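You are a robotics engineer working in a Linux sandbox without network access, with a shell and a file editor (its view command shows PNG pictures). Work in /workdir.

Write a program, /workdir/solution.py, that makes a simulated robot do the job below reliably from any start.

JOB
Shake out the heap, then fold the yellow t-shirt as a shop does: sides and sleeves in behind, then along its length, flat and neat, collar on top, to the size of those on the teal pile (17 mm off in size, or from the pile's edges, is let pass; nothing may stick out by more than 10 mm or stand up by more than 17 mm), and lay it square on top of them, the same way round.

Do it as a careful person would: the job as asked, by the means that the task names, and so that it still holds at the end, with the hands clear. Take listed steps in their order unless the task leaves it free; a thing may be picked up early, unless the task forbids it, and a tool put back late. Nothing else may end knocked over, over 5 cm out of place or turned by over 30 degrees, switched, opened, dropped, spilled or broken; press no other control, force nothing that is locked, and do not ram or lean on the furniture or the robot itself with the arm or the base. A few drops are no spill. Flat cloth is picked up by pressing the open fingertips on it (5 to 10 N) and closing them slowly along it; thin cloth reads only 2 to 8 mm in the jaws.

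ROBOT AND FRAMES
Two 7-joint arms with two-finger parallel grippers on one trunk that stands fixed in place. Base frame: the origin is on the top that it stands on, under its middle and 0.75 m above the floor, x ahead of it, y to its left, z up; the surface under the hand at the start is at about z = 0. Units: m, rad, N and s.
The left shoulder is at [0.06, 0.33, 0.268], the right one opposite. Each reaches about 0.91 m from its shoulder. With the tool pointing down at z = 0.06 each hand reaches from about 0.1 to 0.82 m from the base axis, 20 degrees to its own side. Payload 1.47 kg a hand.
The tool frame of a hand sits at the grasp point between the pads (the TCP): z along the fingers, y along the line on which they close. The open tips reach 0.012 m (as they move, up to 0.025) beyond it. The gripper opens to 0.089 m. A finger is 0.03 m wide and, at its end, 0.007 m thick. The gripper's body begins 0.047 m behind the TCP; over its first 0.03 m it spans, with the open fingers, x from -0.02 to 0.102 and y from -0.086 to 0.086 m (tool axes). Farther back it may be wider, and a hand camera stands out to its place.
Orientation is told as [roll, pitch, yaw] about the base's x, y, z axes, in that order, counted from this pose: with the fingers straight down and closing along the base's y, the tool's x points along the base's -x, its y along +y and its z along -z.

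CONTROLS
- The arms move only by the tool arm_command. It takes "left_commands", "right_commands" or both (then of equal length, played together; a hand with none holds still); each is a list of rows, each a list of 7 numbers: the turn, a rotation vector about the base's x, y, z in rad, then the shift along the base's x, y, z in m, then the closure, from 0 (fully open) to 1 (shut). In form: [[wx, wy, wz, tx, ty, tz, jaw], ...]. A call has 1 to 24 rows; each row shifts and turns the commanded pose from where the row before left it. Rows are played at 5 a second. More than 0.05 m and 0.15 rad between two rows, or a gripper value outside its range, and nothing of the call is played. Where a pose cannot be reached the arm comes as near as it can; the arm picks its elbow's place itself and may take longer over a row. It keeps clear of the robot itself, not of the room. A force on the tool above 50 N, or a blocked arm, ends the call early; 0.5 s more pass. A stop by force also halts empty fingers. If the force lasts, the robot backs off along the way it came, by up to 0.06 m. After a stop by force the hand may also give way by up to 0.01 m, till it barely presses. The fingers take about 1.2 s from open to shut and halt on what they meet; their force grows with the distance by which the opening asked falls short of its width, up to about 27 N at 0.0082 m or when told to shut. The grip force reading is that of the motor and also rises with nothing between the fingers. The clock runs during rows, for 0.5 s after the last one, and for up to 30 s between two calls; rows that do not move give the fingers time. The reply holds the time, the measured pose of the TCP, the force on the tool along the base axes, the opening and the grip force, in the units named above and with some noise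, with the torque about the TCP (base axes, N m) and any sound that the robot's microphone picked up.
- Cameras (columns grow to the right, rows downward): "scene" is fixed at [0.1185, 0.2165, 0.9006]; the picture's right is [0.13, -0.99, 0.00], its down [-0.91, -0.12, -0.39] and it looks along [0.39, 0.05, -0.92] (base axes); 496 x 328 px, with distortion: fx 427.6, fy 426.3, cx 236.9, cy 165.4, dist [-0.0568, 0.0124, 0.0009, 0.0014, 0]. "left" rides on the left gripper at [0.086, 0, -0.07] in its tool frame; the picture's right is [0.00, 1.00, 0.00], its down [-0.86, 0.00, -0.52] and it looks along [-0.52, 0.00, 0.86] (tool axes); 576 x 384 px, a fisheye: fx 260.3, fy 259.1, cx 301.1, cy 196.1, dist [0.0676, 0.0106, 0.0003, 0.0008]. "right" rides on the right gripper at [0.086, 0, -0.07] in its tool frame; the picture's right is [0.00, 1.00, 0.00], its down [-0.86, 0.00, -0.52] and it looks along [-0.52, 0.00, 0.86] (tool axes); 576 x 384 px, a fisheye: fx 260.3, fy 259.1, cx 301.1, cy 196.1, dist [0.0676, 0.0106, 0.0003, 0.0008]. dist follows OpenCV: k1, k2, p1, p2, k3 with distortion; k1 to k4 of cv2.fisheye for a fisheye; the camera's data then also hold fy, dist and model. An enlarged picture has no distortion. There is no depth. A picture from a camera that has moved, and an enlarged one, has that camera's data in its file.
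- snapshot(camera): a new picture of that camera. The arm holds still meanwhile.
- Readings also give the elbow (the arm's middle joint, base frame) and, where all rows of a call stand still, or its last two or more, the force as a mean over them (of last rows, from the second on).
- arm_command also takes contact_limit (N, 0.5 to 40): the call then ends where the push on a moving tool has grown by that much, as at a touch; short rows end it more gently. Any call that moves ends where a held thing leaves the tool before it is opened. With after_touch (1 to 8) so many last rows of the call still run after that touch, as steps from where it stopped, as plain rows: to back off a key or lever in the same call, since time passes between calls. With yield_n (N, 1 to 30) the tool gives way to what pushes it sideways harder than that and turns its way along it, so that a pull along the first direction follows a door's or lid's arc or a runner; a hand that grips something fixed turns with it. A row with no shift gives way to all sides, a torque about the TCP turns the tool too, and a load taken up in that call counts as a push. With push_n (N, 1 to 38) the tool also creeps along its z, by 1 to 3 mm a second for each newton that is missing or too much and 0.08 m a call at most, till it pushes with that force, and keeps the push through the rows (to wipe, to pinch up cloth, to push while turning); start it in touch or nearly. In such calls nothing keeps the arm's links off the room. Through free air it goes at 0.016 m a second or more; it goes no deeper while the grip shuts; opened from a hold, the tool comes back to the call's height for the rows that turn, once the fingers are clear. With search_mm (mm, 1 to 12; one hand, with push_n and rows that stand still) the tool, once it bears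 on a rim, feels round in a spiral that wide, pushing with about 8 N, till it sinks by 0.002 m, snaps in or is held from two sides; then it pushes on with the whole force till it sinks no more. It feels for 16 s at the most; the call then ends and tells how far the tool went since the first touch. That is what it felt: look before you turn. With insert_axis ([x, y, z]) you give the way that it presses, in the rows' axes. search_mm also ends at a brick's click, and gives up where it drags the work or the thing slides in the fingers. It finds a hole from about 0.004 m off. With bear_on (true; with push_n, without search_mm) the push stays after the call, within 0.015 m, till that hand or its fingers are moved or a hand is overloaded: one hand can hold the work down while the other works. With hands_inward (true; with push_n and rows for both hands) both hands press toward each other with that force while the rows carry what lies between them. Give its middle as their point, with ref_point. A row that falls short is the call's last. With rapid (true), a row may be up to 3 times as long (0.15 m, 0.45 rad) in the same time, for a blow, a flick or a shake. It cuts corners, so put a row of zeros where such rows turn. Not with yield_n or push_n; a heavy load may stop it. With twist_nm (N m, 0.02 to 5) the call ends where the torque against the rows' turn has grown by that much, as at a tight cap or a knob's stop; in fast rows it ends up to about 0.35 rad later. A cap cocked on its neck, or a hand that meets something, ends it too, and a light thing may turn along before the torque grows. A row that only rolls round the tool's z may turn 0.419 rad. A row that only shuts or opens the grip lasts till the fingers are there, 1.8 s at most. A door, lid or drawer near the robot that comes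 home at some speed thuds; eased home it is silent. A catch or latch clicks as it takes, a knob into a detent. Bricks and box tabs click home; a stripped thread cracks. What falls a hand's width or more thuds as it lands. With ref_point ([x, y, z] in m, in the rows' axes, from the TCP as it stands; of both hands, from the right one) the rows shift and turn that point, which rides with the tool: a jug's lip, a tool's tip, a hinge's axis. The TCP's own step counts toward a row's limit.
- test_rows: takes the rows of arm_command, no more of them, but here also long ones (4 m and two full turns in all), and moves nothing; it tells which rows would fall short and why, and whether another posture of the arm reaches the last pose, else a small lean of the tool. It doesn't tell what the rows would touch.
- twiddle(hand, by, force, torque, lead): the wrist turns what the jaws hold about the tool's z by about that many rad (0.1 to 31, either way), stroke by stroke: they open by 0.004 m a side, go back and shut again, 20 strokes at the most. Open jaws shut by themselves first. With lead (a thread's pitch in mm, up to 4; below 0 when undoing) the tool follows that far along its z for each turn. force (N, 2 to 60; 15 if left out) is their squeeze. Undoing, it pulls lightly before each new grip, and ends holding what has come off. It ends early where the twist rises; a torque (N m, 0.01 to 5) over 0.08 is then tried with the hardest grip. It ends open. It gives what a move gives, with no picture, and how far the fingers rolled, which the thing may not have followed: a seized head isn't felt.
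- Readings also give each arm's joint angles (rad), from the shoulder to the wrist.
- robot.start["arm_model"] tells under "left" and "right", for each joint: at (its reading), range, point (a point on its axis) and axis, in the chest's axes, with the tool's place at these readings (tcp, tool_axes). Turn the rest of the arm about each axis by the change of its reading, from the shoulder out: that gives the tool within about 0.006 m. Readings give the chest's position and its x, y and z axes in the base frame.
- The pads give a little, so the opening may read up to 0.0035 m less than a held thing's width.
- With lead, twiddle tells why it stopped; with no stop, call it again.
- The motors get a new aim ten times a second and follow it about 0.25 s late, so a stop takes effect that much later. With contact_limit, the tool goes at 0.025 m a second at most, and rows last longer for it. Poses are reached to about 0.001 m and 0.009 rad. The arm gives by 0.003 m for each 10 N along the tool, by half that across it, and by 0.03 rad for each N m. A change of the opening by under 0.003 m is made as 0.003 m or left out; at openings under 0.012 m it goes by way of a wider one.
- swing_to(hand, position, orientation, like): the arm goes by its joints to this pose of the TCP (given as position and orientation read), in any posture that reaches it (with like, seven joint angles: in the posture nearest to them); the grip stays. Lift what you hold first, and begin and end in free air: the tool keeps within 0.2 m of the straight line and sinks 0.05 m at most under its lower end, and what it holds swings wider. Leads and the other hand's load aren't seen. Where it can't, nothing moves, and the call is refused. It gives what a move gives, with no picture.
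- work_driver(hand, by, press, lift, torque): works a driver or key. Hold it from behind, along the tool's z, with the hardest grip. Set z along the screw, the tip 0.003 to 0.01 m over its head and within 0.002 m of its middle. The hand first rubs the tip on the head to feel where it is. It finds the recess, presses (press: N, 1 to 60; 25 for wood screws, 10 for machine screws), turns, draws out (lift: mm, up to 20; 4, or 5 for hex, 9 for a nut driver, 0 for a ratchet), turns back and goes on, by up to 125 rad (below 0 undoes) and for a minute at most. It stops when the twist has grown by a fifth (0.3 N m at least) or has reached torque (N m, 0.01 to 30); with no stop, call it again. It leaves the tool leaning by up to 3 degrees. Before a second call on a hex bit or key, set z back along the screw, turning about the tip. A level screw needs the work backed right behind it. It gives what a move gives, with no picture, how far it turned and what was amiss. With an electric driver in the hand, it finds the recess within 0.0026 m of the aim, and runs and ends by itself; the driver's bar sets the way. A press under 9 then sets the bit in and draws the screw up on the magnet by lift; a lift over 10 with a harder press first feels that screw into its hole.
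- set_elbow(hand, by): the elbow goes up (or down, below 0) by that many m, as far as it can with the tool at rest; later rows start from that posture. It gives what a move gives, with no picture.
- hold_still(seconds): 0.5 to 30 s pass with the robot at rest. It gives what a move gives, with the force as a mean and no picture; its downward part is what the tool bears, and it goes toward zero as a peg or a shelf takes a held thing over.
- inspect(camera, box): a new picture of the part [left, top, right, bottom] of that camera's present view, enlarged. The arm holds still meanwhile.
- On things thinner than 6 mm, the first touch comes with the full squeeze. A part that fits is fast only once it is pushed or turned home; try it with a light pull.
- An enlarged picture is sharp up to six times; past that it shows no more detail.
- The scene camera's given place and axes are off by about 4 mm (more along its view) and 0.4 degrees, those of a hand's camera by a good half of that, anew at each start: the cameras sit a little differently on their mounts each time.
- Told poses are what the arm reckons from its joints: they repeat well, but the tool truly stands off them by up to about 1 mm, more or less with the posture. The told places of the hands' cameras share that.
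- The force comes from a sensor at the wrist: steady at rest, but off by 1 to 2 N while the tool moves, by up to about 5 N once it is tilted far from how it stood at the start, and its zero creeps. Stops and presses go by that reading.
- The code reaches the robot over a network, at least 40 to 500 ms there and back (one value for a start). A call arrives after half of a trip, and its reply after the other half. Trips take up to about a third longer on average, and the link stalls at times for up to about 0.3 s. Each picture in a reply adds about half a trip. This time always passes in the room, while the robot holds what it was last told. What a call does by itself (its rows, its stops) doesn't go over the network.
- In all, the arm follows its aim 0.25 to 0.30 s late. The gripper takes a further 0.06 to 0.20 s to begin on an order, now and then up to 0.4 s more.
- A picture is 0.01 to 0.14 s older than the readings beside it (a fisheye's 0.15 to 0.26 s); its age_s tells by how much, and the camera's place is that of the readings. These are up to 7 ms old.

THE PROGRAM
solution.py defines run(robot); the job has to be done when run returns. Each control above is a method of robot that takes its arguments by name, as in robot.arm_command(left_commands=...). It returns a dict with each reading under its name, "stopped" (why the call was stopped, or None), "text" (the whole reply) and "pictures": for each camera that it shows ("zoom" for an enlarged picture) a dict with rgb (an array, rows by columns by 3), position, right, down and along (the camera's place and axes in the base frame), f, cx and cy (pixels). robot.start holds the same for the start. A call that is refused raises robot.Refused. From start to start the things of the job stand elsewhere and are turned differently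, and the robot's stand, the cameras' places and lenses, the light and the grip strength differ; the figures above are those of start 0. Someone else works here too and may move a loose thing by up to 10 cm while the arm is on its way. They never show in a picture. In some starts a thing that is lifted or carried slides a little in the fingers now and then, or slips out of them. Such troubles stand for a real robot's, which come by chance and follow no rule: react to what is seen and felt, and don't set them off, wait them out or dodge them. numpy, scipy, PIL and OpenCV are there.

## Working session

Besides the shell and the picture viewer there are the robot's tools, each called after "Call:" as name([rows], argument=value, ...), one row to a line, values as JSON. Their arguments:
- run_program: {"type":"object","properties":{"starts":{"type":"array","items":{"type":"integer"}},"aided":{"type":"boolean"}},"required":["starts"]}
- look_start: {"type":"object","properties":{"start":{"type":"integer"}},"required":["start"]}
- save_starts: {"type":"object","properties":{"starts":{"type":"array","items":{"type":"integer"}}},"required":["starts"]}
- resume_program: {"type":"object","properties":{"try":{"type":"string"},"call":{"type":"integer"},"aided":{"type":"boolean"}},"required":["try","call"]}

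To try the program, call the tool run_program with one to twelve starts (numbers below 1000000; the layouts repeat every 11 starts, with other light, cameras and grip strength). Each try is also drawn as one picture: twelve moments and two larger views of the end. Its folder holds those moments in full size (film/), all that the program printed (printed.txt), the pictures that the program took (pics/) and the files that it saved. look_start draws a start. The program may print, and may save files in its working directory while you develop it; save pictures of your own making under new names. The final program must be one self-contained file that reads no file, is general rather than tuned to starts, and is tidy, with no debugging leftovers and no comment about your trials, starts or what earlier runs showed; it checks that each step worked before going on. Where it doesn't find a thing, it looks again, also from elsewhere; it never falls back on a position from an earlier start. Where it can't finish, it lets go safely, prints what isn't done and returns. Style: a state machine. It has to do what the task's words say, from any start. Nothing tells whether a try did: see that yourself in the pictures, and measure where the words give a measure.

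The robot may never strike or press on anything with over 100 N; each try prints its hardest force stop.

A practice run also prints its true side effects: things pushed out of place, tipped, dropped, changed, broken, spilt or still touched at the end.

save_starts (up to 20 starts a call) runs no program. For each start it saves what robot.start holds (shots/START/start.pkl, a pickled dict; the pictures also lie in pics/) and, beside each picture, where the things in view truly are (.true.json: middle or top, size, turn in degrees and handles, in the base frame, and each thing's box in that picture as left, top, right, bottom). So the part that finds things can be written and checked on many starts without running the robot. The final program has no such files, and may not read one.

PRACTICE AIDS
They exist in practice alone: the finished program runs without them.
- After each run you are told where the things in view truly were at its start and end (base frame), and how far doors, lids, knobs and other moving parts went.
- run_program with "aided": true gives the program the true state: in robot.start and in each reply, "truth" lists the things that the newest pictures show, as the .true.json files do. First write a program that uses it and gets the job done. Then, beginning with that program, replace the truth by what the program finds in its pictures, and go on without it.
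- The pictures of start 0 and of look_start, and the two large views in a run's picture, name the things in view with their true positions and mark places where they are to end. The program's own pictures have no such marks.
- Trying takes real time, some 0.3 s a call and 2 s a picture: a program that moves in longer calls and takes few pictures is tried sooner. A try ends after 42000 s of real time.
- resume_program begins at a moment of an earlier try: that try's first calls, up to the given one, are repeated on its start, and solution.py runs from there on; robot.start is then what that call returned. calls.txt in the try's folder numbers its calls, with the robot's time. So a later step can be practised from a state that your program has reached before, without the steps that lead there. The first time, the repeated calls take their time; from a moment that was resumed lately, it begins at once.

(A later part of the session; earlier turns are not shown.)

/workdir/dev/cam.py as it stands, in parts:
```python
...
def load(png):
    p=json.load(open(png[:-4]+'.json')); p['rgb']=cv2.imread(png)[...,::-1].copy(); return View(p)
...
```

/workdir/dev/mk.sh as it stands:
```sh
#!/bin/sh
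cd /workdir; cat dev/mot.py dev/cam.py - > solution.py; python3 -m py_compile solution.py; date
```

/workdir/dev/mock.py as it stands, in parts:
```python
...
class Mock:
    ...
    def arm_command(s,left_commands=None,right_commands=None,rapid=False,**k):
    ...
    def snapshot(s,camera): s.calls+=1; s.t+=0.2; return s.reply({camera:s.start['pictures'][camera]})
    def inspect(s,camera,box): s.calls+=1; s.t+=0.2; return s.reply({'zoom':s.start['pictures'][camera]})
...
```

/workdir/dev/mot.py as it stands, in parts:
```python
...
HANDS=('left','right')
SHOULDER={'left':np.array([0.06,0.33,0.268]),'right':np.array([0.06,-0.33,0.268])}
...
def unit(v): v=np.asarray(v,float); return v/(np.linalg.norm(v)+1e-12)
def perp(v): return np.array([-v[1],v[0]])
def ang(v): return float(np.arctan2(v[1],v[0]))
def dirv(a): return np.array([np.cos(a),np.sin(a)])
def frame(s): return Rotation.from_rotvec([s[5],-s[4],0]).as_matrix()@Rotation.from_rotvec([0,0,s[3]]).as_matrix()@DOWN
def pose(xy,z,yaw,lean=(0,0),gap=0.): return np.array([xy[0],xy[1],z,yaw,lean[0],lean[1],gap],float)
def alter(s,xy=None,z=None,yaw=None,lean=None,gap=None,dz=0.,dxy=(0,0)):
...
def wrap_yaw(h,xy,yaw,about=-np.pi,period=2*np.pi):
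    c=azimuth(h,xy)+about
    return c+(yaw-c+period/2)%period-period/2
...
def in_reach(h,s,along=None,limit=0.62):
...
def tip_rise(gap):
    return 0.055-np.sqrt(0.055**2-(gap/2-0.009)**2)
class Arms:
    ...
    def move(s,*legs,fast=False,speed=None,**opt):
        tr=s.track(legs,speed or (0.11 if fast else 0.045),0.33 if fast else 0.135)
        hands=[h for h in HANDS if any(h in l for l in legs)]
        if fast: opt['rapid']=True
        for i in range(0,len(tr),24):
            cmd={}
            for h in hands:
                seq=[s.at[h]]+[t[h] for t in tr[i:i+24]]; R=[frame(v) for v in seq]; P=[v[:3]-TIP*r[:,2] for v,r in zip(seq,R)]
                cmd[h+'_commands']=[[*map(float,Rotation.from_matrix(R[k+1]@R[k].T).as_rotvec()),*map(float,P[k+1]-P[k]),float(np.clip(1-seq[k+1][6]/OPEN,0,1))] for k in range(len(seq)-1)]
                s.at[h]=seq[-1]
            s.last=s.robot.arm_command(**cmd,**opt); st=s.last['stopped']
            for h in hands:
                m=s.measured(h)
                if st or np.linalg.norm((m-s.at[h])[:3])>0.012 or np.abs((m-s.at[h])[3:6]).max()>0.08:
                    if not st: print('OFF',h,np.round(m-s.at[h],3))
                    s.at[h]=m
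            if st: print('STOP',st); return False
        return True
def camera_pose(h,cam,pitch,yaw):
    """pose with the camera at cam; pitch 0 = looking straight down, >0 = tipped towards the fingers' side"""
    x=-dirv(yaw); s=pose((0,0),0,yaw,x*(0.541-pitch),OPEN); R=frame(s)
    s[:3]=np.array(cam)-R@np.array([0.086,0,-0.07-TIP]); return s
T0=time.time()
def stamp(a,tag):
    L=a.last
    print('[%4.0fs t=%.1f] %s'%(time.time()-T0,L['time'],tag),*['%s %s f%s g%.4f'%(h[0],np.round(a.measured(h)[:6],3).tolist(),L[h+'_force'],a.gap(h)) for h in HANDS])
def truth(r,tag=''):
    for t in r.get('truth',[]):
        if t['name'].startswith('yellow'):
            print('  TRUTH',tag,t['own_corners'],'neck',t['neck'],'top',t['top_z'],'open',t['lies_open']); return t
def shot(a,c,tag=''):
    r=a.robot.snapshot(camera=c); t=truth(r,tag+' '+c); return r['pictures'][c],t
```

View /workdir/view/a.png

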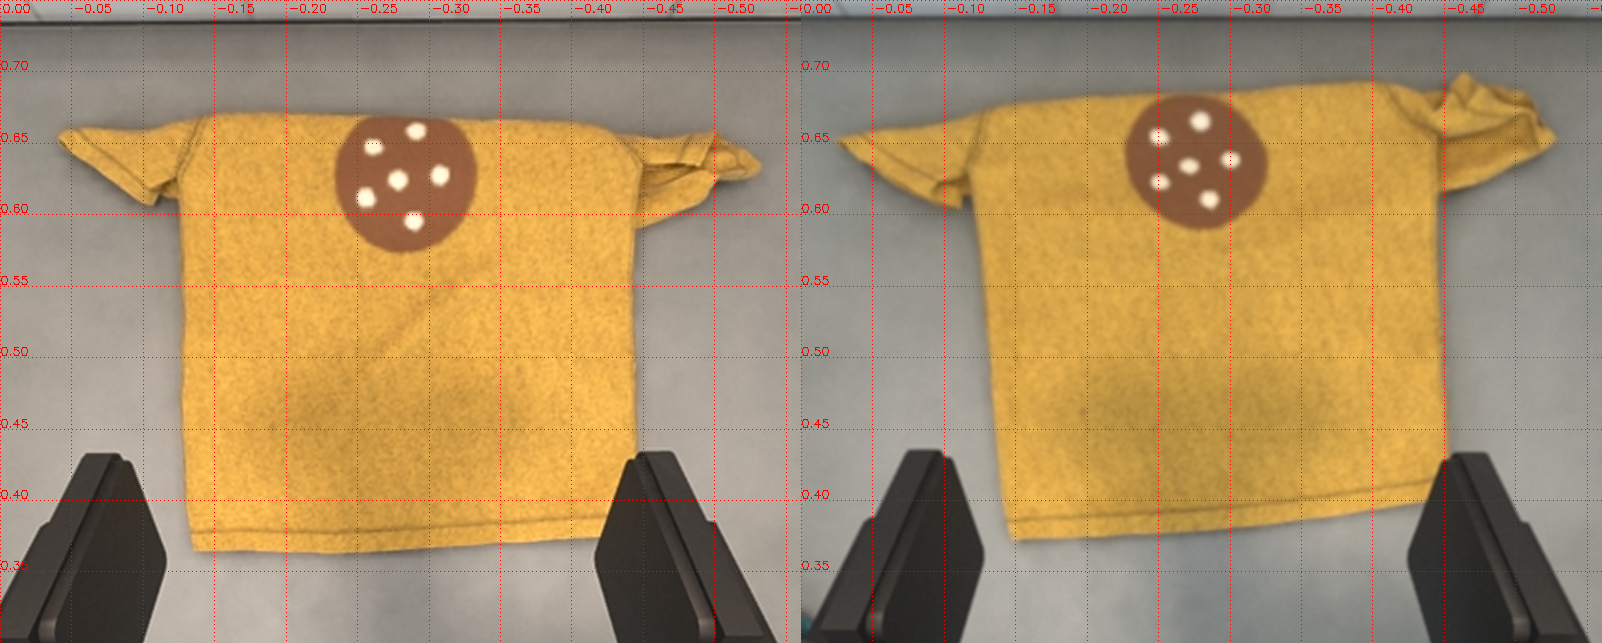

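View /workdir/view/b.png

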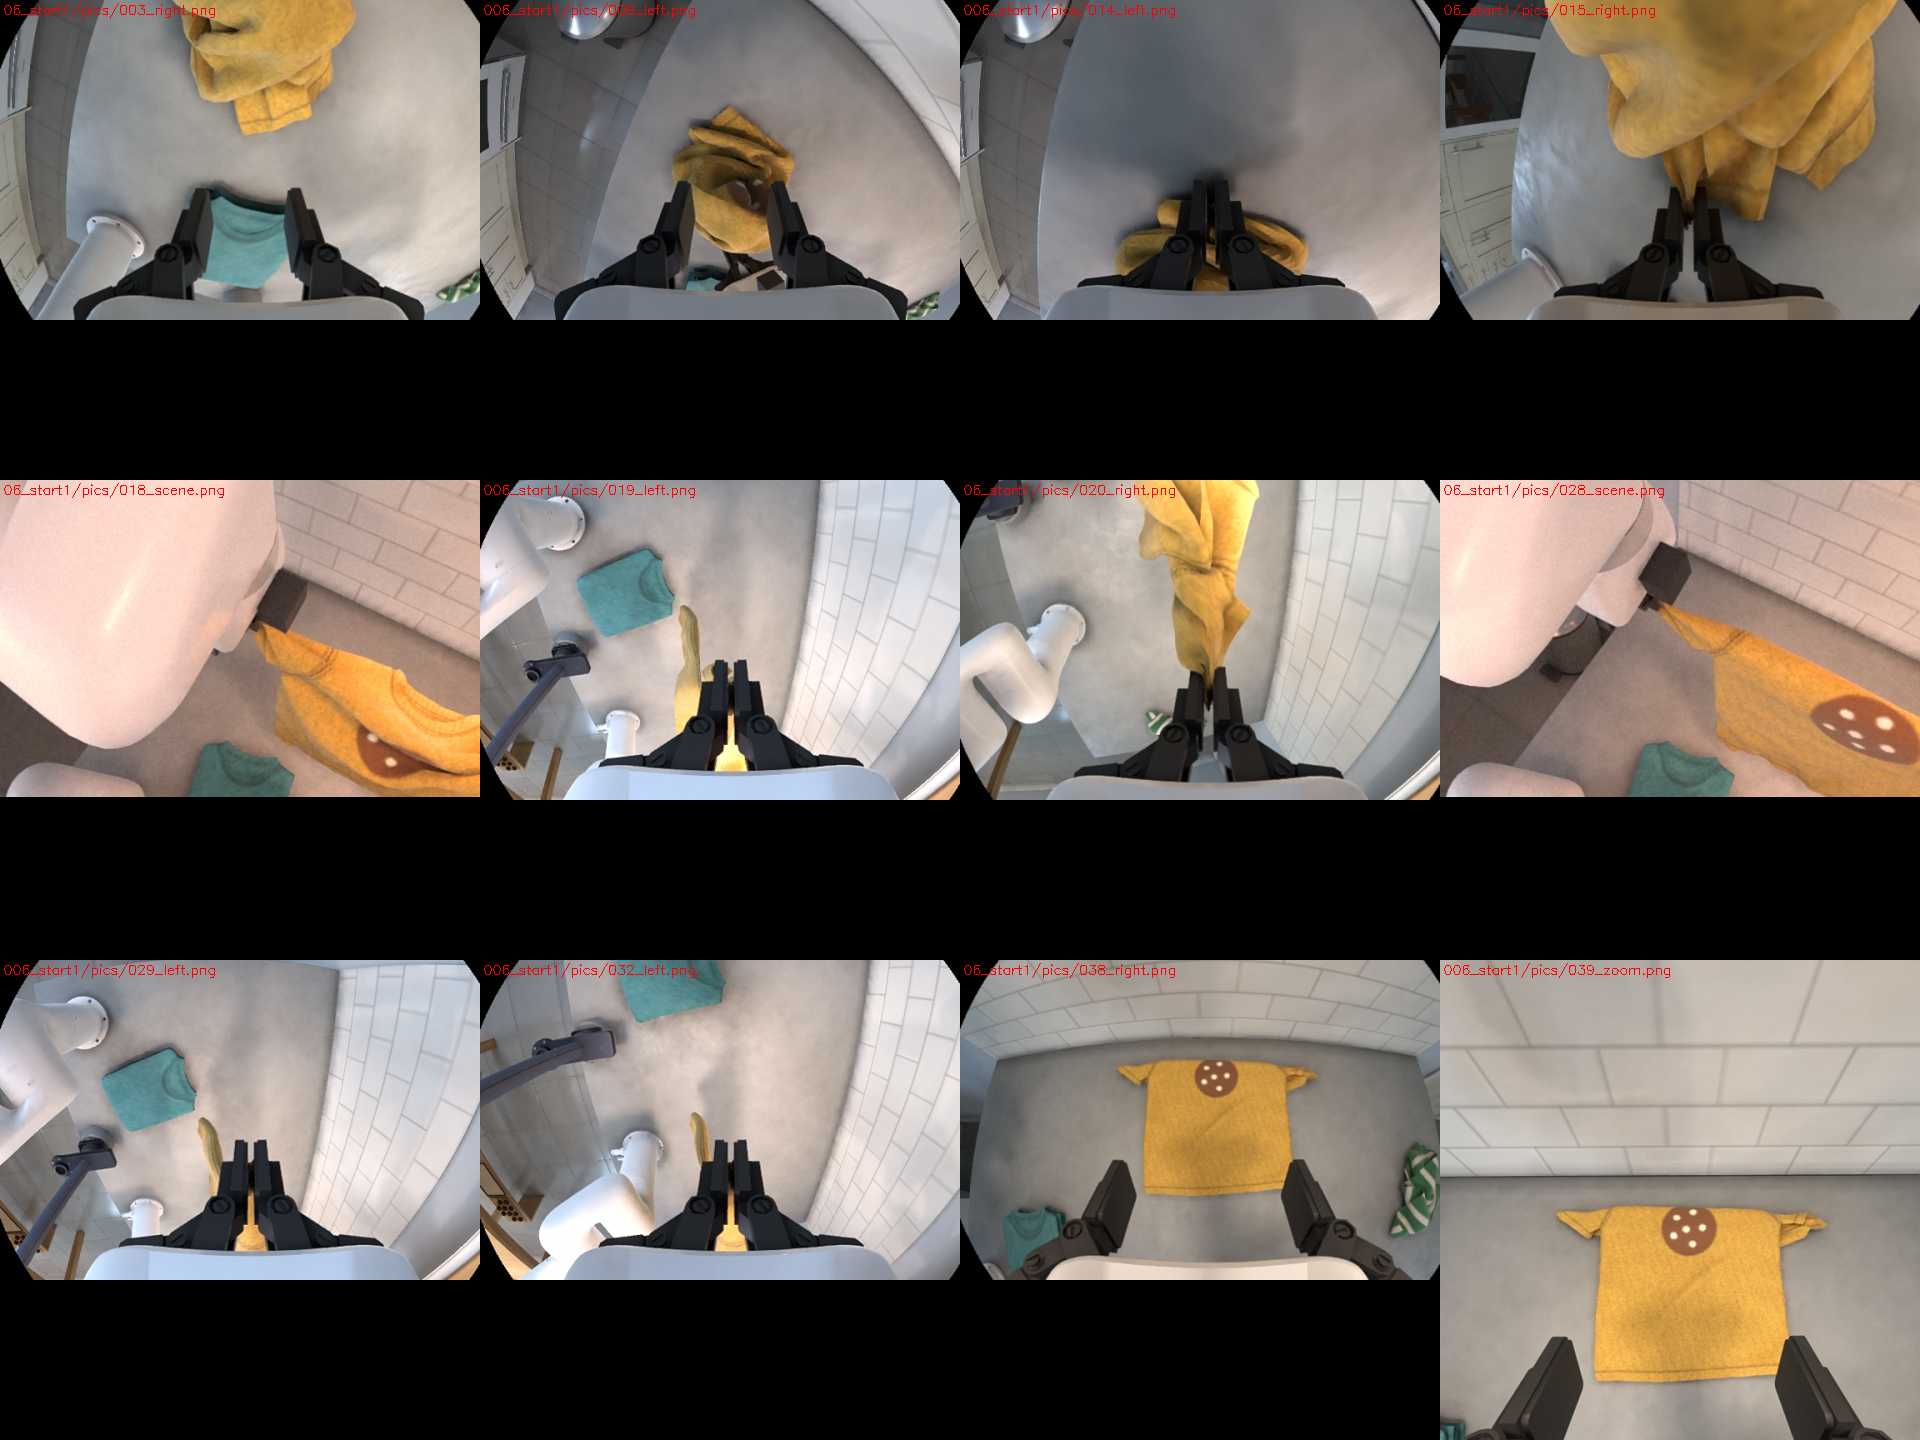

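```bash
cd /workdir; dev/mk.sh <<'E'
def run(robot):
    a=Arms(robot)
    a.move({'right':alter(a.at['right'],z=0.2,dxy=(-0.03,0))},{'right':pose((0.45,-0.3),0.1,-2.5,gap=0.045)},fast=True)
    t=[a.last['time']]
    def c(tag,rows,**k):
        r=robot.arm_command(right_commands=rows,**k); print(tag,'dt %.2f gap %.4f F %.1f'%(r['time']-t[0],r['right_finger_gap'],r['right_grasp_force'])); t[0]=r['time']
    row=lambda dz,j,w=0:[0,0,w,0,0,dz,j]
    c('still',[row(0,.5)]); c('shut1',[row(0,1)]); c('open1',[row(0,.5)])
    for d in (0.0004,0.0011,0.0021):
        c('ramp%g'%d,[row(d*(-1)**i,j) for i,j in enumerate([.6,.7,.8,.9,1,1,1,1])]); c(' open',[row(d*(-1)**i,.5) for i in range(4)])
    c('step',[row(0.0011*(-1)**i,1) for i in range(6)]); c(' open',[row(0.003*(-1)**i,.5) for i in range(4)])
    c('step then still',[row(0.003,1)]+[row(0,1)]*5); c(' open',[row(0.003,.5)]+[row(0,.5)]*3)
    c('turn',[row(0,j,0.01*(-1)**i) for i,j in enumerate([.6,.7,.8,.9,1,1,1,1])]); c(' open',[row(0,.5,0.004*(-1)**i) for i in range(4)])
    r=robot.test_rows(right_commands=[[0,0,0,0.5,0,0,.5]]); print({k:v for k,v in r.items() if k not in('pictures',)})
E
```

```text
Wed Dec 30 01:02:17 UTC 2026
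```

Call:
run_program(starts=[0], aided=true)

```text
start 0: the program ran to its end; ended at 33 s after 17 calls; force stops 0; side effects: none; picture: runs/007_start0/film.png
truly, at the start (base frame, m): yellow t-shirt middle [0.442, 0.291, 0.032], its own corners (two of the hem, then the upper outer ends) [[0.461, 0.368, 0.001], [0.447, 0.297, 0.001], [0.333, 0.273, 0.001], [0.532, 0.321, 0.001]], the middle of its top edge [0.396, 0.218, 0.005], 21% lying open; folded teal t-shirt middle [0.214, 0.06, 0.031], turned -91.0 degrees; folded teal t-shirt middle [0.218, 0.058, 0.01], turned -91.0 degrees
truly, at the end (base frame, m): yellow t-shirt middle [0.442, 0.291, 0.032], its own corners (two of the hem, then the upper outer ends) [[0.461, 0.368, 0.001], [0.447, 0.297, 0.001], [0.333, 0.273, 0.001], [0.532, 0.321, 0.001]], the middle of its top edge [0.396, 0.218, 0.005], 21% lying open; folded teal t-shirt middle [0.214, 0.06, 0.031], turned -91.0 degrees; folded teal t-shirt middle [0.218, 0.058, 0.01], turned -91.0 degrees
still dt 0.90 gap 0.0452 F 0.1
shut1 dt 2.50 gap 0.0000 F 14.5
open1 dt 1.80 gap 0.0440 F 0.1
ramp0.0004 dt 3.30 gap 0.0000 F 20.2
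 open dt 2.30 gap 0.0448 F 0.1
ramp0.0011 dt 2.30 gap 0.0000 F 21.9
 open dt 1.60 gap 0.0448 F 0.1
ramp0.0021 dt 2.30 gap 0.0000 F 22.3
 open dt 1.50 gap 0.0448 F 0.0
step dt 2.00 gap 0.0000 F 17.1
 open dt 1.50 gap 0.0444 F 0.0
step then still dt 1.90 gap 0.0000 F 21.7
 open dt 1.50 gap 0.0448 F 0.0
turn dt 2.40 gap 0.0000 F 21.5
 open dt 1.50 gap 0.0440 F 0.0
{'stopped': None, 'text': 'right hand would fall short: row 1 (row 1: the arm is stretched; short by 0.175 m and 0.0 rad; no clear posture reaches the last pose from here)', 'right hand would fall short': 'row 1 (row 1: the arm is stretched; short by 0.175 m and 0.0 rad; no clear posture reaches the last pose from here)', 'truth': [{'name': 'yellow t-shirt', 'centre': [0.442, 0.291, 0.032], 'corners': [[0.315, 0.281, 0.008], [0.371, 0.21, 0.002], [0.558, 0.33, 0.003], [0.521, 0.373, 0.004]], 'top_z': 0.111, 'own_corners': [[0.461, 0.368, 0.001], [0.447, 0.297, 0.001], [0.333, 0.273, 0.001], [0.532, 0.321, 0.001]], 'lies_open': 0.21, 'neck': [0.396, 0.218, 0.005]}, {'name': 'folded teal t-shirt', 'centre': [0.214, 0.06, 0.031], 'size': [0.189, 0.229, 0.021], 'yaw': -91.0, 'tilt': 0, 'foot_top_z': [0.021, 0.042]}, {'name': 'folded teal t-shirt', 'centre': [0.218, 0.058, 0.01], 'size': [0.189, 0.229, 0.021], 'yaw': -91.0, 'tilt': 0, 'foot_top_z': [-0.002, 0.022]}]}
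```

```bash
cd /workdir
python3 - <<'E'
s=open('dev/mot.py').read()
s=s.replace("def stamp(a,tag):","LOG=open('log.txt','a',buffering=1)\ndef log(*x): print(*x,file=LOG)\ndef stamp(a,tag):").replace("    print('[%4.0fs","    log('[%4.0fs").replace("print('  TRUTH'","log('  TRUTH'")
s=s.replace("'[%4.0fs t=%.1f] %s'%(time.time()-T0,L['time'],tag)","'[%4.0fs t=%.1f #%d] %s'%(time.time()-T0,L['time'],a.n,tag)").replace("s.at={}\n","s.at={}; s.n=0\n").replace("st=s.last['stopped']\n","st=s.last['stopped']; s.n+=1\n").replace("r=a.robot.snapshot(camera=c);","r=a.robot.snapshot(camera=c); a.n+=1;")
s=s.replace("print('OFF',h,","print('OFF',s.n,h,").replace("print('STOP',st)","print('STOP',s.n,st[:90])")
s+='''
def pinch(a,pts,hover=0.025):
    lo={h:alter(s,z=s[2]-tip_rise(s[6])) for h,s in pts.items()}
    legs=[{h:alter(s,gap=s[6]*f,z=s[2]-tip_rise(s[6]*min(1,f+0.2)),yaw=s[3]+0.01*(i%2==0)) for h,s in pts.items()} for i,f in enumerate([1,0.8,0.6,0.4,0.2,0,0,0])]
    a.move({h:alter(s,dz=hover) for h,s in pts.items()},{**lo,'n':2},*legs); stamp(a,'pinched')
def release(a,hands,back=0.05,gap=0.025):
    at={h:a.at[h] for h in hands}; z={h:frame(at[h])[:,2] for h in hands}
    legs=[{h:alter(at[h],gap=gap,yaw=at[h][3]+0.01*(i%2==0)) for h in hands} for i in range(4)]
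    a.move(*legs,{**{h:alter(at[h],gap=gap,dxy=-back*z[h][:2],dz=-back*z[h][2]+0.01) for h in hands},'n':3}); stamp(a,'released')
'''
open('dev/mot.py','w').write(s)
import pickle
P={i:pickle.load(open(f'shots/{i}/start.pkl','rb'))['left_position'] for i in range(20)}
open('dev/ids.py','w').write('IDS='+repr(P)+'\ndef which(robot): return min(IDS,key=lambda i:np.linalg.norm(np.array(IDS[i])-robot.start["left_position"]))\n')
E
cat > dev/e2.py <<'E'
def zoom(a,c,box):
    r=a.robot.inspect(camera=c,box=box); a.n+=1; return r['pictures']['zoom']
def look(a,tag,xy=(0.46,-0.33)):
    L=a.at['left']; legs=[]
    up={h:alter(a.at[h],z=max(a.at[h][2],0.12)) for h in HANDS}
    a.move(up,{'left':pose((0.40,0.22),0.2,L[3],gap=0.04),'right':camera_pose('right',(xy[0]-0.05,xy[1],0.46),-0.25,-np.pi)},fast=True,speed=0.09); stamp(a,'look '+tag)
    return shot(a,'right',tag)[1]
def first(a,robot):
    t=truth(robot.start,'start')
    c2,c3=np.array(t['own_corners'][2][:2]),np.array(t['own_corners'][3][:2]); u=unit(c3-c2); v=perp(u); c=np.array(t['centre'][:2])
    a.move({h:alter(a.at[h],z=0.24,dxy=(-0.02,0)) for h in HANDS},{'left':camera_pose('left',(c[0]-0.03,c[1],0.40),-0.25,-np.pi),'right':camera_pose('right',(0.33,-0.02,0.40),0.1,-np.pi+0.4)},fast=True)
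    shot(a,'left'); shot(a,'right')
    far=c3+0.016*u+0.002*v
    L=pose(far,0.0005,wrap_yaw('left',far,ang(-u)),gap=0.042)
    near=c2-0.002*u+0.003*v; d=dirv(ang(u)+0.25); al=perp(d)
    R=pose(near,0.001,wrap_yaw('right',near,ang(d)-np.pi/2,-4.2,np.pi),0.4*al*np.sign(al[1]),gap=0.05); R=in_reach('right',R,al)
    a.move({'left':alter(L,z=0.17),'right':alter(R,z=0.17)},fast=True,speed=0.08); stamp(a,'above')
    shot(a,'left'); shot(a,'right')
    pinch(a,{'left':L,'right':R})
    turn=np.pi/2-ang(u); yl=L[3]+turn; yr=min(R[3]+turn,-0.6)
    def both(x,y,z,lean,w=0.243):
        return {'left':in_reach('left',pose((x,y+w),z,yl,(lean,0))),'right':in_reach('right',pose((x,y-w),z,yr,(lean,0)))}
    a.move({'left':alter(L,z=0.1,gap=0,dxy=0.02*u),'right':alter(R,z=0.1,gap=0,dxy=-0.02*u)},
           {'left':pose((0.42,0.3),0.22,(L[3]+yl)/2),'right':pose((0.30,0.0),0.22,(R[3]+yr)/2,(0,0.3))},
           both(0.33,0,0.36,0.2,0.21),both(0.33,-0.04,0.42,0.2)); stamp(a,'high')
    a.move(both(0.22,-0.29,0.34,0.1),both(0.28,-0.29,0.29,0.15),both(0.44,-0.29,0.12,0.2),both(0.56,-0.29,0.025,0.2),both(0.58,-0.29,0.012,0.2)); stamp(a,'laid')
    release(a,HANDS)
def second(a,t,kind):
    h0,h1=[np.array(c[:2]) for c in t['own_corners'][:2]]; m=unit(h0-h1); up=-perp(m)
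    P={'left':(h0,m),'right':(h1,-m)}; G={}
    for h,(c,o) in P.items():
        if kind==0: xy=c+0.008*up-0.018*o; G[h]=pose(xy,0.0005,ang(up)-1.5*np.pi,gap=0.042)
        else: xy=c+0.016*up-0.008*o; G[h]=pose(xy,0.0005,ang(up)-np.pi,gap=0.042)
    a.move({h:alter(G[h],z=0.1) for h in HANDS},fast=True,speed=0.09); shot(a,'left'); shot(a,'right')
    pinch(a,G); w=np.linalg.norm((G['left']-G['right'])[:2])/2-(0.003 if kind==0 else 0.012)
    th=0.26; d=dirv(th); n=perp(d); C=np.array([0.25,-0.385])
    def both(s,z,k=1.):
        o={}
        for h,sg in(('left',1),('right',-1)):
            o[h]=in_reach(h,pose(C+s*d+sg*w*n,z,G[h][3]+th-ang(up)))
        return o
    a.move({h:alter(G[h],z=0.05,gap=0) for h in HANDS},both(0.08,0.25),both(0.03,0.43),{**both(0.0,0.46),'n':3}); stamp(a,'hem high'); shot(a,'right','hang')
    a.move(both(-0.01,0.43),both(0.05,0.385),both(0.20,0.24),both(0.36,0.07),both(0.405,0.02),both(0.42,0.008)); stamp(a,'laid2')
    release(a,HANDS)
def fold(a,grips,H,up,m,half=0.098):
    """grips: hand -> (xy, material lateral, material along)"""
    G={}
    for h,(xy,lat,al) in grips.items():
        G[h]=pose(xy,0.0005,wrap_yaw(h,xy,ang(up),-np.pi,np.pi),gap=0.036)
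        if h=='right' and np.linalg.norm(xy-SHOULDER[h][:2])>0.6: G[h]=in_reach(h,G[h],up)
    a.move({h:alter(G[h],z=0.1) for h in G},fast=True,speed=0.09); pinch(a,G)
    legs=[]
    for f in np.linspace(0,1,9)[1:]:
        leg={}
        for h,(xy,lat,al) in grips.items():
            r=lat-half; end=H+al*up+(half-r)*m; k=(1-np.cos(np.pi*f))/2
            leg[h]=in_reach(h,pose(xy+(end-xy)*k,0.75*r*np.sin(np.pi*f)+0.014*f,G[h][3],G[h][4:6]+(0.6 if h=='right' else 0.3)*f*m))
        legs.append(leg)
    a.move(*legs); stamp(a,'folded'); release(a,list(G),0.04)
def run(robot):
    a=Arms(robot); idx=[0,1,2,3,4,5,7,8,9,10,11,12].index(which(robot)); kind=idx%2; var=idx//2; log('variant',kind,var)
    first(a,robot); t=look(a,'S1',(0.45,-0.29))
    if hasattr(robot,'shelf'): t={'own_corners':[[0.305,-0.155,0],[0.32,-0.465,0]]}
    second(a,t,kind); t=look(a,'S2'); zoom(a,'right',[110,10,490,330])
    if hasattr(robot,'shelf'): t=T2={'own_corners':[[0.62,-0.12,0],[0.70,-0.43,0],[0.44,-0.58,0],[0.32,-0.12,0]],'neck':[0.25,-0.385,0]}
    h0,h1=[np.array(c[:2]) for c in t['own_corners'][:2]]; H=(h0+h1)/2; left=unit(h0-h1); up=perp(left)
    for m,ih,it in((left,0,3),(-left,1,2)):
        def grip(k):
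            c=np.array(t['own_corners'][it if k=='s' else ih][:2])
            if k=='s': return c+0.002*m,0.215,0.295
            if k=='h': return c+0.018*up-0.002*m,0.138,0.018
            al={'m':0.15,'l':0.07}[k]; return H+al*up+0.156*m,0.138,al
        order=[['s','h'],['h','s'],['m','s'],['s','h'],['s','l'],['h','s']][var]
        if var in(3,5) and ih==0: order=['b']
        for k in order:
            fold(a,{'left':grip('s'),'right':grip('h')} if k=='b' else {'right':grip(k)},H,up,m)
            t=look(a,'F%d%s'%(ih,k))
            if hasattr(robot,'shelf'): t=T2
    zoom(a,'right',[110,10,490,330])
E
cat dev/ids.py dev/e2.py | dev/mk.sh; python3 dev/mock.py 0 1 3 8 10 12; rm -f log.txt
```

```text
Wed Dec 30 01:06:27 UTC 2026
start 0 t=88 calls 48
   MOCK call 9 {'right limit j2': 0.03}
    MOCK call 10 {'right limit j2': 0.03}
    MOCK call 13 {'right limit j2': 0.046}
    MOCK call 16 {'right limit j2': 0.03}
    MOCK call 17 {'right limit j2': 0.03}
    MOCK call 19 {'right palm wall': -0.033, 'right wrist wall': 0.005, 'right axis wall': 0.005, 'right cam wall': 0.007}
    MOCK call 20 {'right wrist wall': 0.005, 'right axis wall': 0.005, 'right palm wall': -0.033, 'right cam wall': 0.007}
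    MOCK call 21 {'right wrist wall': 0.005, 'right axis wall': 0.005, 'right palm wall': -0.033, 'right cam wall': 0.007}
    MOCK call 32 {'right cam wall': -0.006}
    MOCK call 33 {'right cam wall': -0.011}
    MOCK call 34 {'right cam wall': -0.011}
    MOCK call 42 {'right cam wall': -0.046}
    MOCK call 43 {'right cam wall': -0.046}
    MOCK call 44 {'right cam wall': -0.043}
    MOCK call 45 {'right cam wall': -0.006}
    MOCK call 46 {'right cam wall': -0.001}
start 1 t=86 calls 48
   MOCK call 19 {'right cam wall': -0.054, 'right wrist wall': 0.004, 'right axis wall': 0.004, 'right palm wall': 0.009}
    MOCK call 20 {'right wrist wall': 0.004, 'right axis wall': 0.004, 'right palm wall': 0.008, 'right cam wall': -0.054}
    MOCK call 21 {'right wrist wall': 0.004, 'right axis wall': 0.004, 'right palm wall': 0.009, 'right cam wall': -0.054}
    MOCK call 26 {'right jump': -0.684}
    MOCK call 28 {'right jump': -0.607, 'right fore mast': -0.046}
    MOCK call 30 {'right fore mast': -0.046}
    MOCK call 32 {'right cam wall': -0.006}
    MOCK call 33 {'right cam wall': -0.011}
    MOCK call 34 {'right cam wall': -0.011, 'right fore mast': -0.047}
    MOCK call 36 {'right fore mast': -0.002}
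    MOCK call 38 {'right fore mast': -0.017}
    MOCK call 39 {'right fore mast': -0.017}
    MOCK call 42 {'right jump': -0.891, 'right cam wall': -0.045}
    MOCK call 43 {'right cam wall': -0.045}
    MOCK call 44 {'right cam wall': -0.043}
    MOCK call 45 {'right cam wall': -0.006}
    MOCK call 46 {'right cam wall': -0.001}
start 3 t=86 calls 48
   MOCK call 19 {'right cam wall': -0.054, 'right wrist wall': 0.004, 'right axis wall': 0.004, 'right palm wall': 0.009}
    MOCK call 20 {'right wrist wall': 0.004, 'right axis wall': 0.004, 'right palm wall': 0.008, 'right cam wall': -0.054}
    MOCK call 21 {'right wrist wall': 0.004, 'right axis wall': 0.004, 'right palm wall': 0.009, 'right cam wall': -0.054, 'left jump': -0.711}
    MOCK call 26 {'right cam wall': -0.006}
    MOCK call 27 {'right cam wall': -0.011}
    MOCK call 28 {'right cam wall': -0.011}
    MOCK call 36 {'right cam wall': -0.046}
    MOCK call 37 {'right cam wall': -0.046}
    MOCK call 38 {'right cam wall': -0.043}
    MOCK call 39 {'right cam wall': -0.006}
    MOCK call 40 {'right cam wall': -0.001}
start 8 t=75 calls 42
   MOCK call 11 {'right jump': -0.81}
    MOCK call 19 {'right cam wall': -0.054, 'right wrist wall': 0.004, 'right axis wall': 0.004, 'right palm wall': 0.009}
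    MOCK call 20 {'right wrist wall': 0.004, 'right axis wall': 0.004, 'right palm wall': 0.008, 'right cam wall': -0.054}
    MOCK call 21 {'right wrist wall': 0.005, 'right axis wall': 0.005, 'right palm wall': 0.009, 'right cam wall': -0.054, 'right jump': -0.622}
    MOCK call 24 {'arms wrist/fore': -0.007, 'arms axis/fore': -0.007}
    MOCK call 25 {'arms wrist/fore': 0.003, 'arms axis/fore': 0.003}
    MOCK call 26 {'arms wrist/fore': -0.038, 'arms axis/fore': -0.038, 'arms fore/fore': -0.037, 'arms fore/upper': 0.002, 'arms wrist/upper': 0.007, 'right cam wall': -0.005}
    MOCK call 27 {'right cam wall': -0.011, 'arms wrist/fore': 0.013, 'arms axis/fore': 0.013}
    MOCK call 28 {'right cam wall': -0.011, 'arms fore/upper': 0.007, 'arms wrist/upper': 0.001, 'arms wrist/fore': -0.015, 'arms axis/upper': 0.003, 'arms axis/fore': -0.015}
    MOCK call 36 {'right cam wall': -0.045}
    MOCK call 37 {'right cam wall': -0.045}
    MOCK call 38 {'right cam wall': -0.042, 'right limit j1': 0.03}
    MOCK call 39 {'right limit j1': 0.03, 'right cam wall': -0.006}
    MOCK call 40 {'right limit j1': 0.052, 'right cam wall': -0.0, 'right limit j3': 0.03}
start 10 t=86 calls 48
   MOCK call 19 {'right cam wall': -0.054, 'right wrist wall': 0.004, 'right axis wall': 0.004, 'right palm wall': 0.009}
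    MOCK call 20 {'right wrist wall': 0.004, 'right axis wall': 0.004, 'right palm wall': 0.008, 'right cam wall': -0.054}
    MOCK call 21 {'right wrist wall': 0.004, 'right axis wall': 0.004, 'right palm wall': 0.009, 'right cam wall': -0.054, 'left jump': -0.792}
    MOCK call 28 {'right jump': -0.614}
    MOCK call 42 {'right cam wall': 0.005}
    MOCK call 43 {'right cam wall': 0.005}
    MOCK call 44 {'right cam wall': 0.008}
start 12 t=75 calls 42
   MOCK call 11 {'right jump': -0.72}
    MOCK call 19 {'right cam wall': -0.054, 'right wrist wall': 0.004, 'right axis wall': 0.004, 'right palm wall': 0.009}
    MOCK call 20 {'right wrist wall': 0.004, 'right axis wall': 0.004, 'right palm wall': 0.008, 'right cam wall': -0.054}
    MOCK call 21 {'right wrist wall': 0.004, 'right axis wall': 0.004, 'right palm wall': 0.009, 'right cam wall': -0.054, 'right jump': -0.628, 'left jump': -0.808}
    MOCK call 24 {'arms wrist/fore': -0.007, 'arms axis/fore': -0.007}
    MOCK call 25 {'arms wrist/fore': 0.002, 'arms axis/fore': 0.002}
    MOCK call 26 {'arms wrist/fore': -0.038, 'arms axis/fore': -0.038, 'arms fore/fore': -0.038, 'arms fore/upper': 0.004, 'arms wrist/upper': 0.009, 'right cam wall': -0.005}
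    MOCK call 27 {'right cam wall': -0.011, 'arms wrist/fore': 0.013, 'arms axis/fore': 0.013}
    MOCK call 28 {'right cam wall': -0.011, 'arms fore/upper': 0.01, 'arms wrist/upper': 0.002, 'arms wrist/fore': -0.015, 'arms axis/upper': 0.003, 'arms axis/fore': -0.015}
    MOCK call 30 {'right cam wall': -0.045}
    MOCK call 31 {'right cam wall': -0.045}
    MOCK call 32 {'right cam wall': -0.042}
    MOCK call 33 {'right cam wall': -0.006}
    MOCK call 34 {'right cam wall': -0.001, 'right jump': -0.849}
    MOCK call 36 {'right limit j3': 0.03}
    MOCK call 37 {'right limit j3': 0.03}
    MOCK call 38 {'right limit j3': 0.03}
    MOCK call 40 {'right limit j1': 0.034, 'right limit j3': 0.03}
```

```bash
cd /workdir; ls; ls dev; wc -l dev/*.py
```

```text
__pycache__
dev
pics
runs
shots
solution.py
start0
view
armconst.py
base.py
cam.py
e1.py
e2.py
env.py
ids.py
kin.py
lib1.py
mk.sh
mock.py
mont.py
mot.py
pics.sh
    1 dev/armconst.py
   37 dev/base.py
   48 dev/cam.py
   49 dev/e1.py
   79 dev/e2.py
    9 dev/env.py
    2 dev/ids.py
   28 dev/kin.py
   39 dev/lib1.py
   72 dev/mock.py
   15 dev/mont.py
  110 dev/mot.py
  489 total
```

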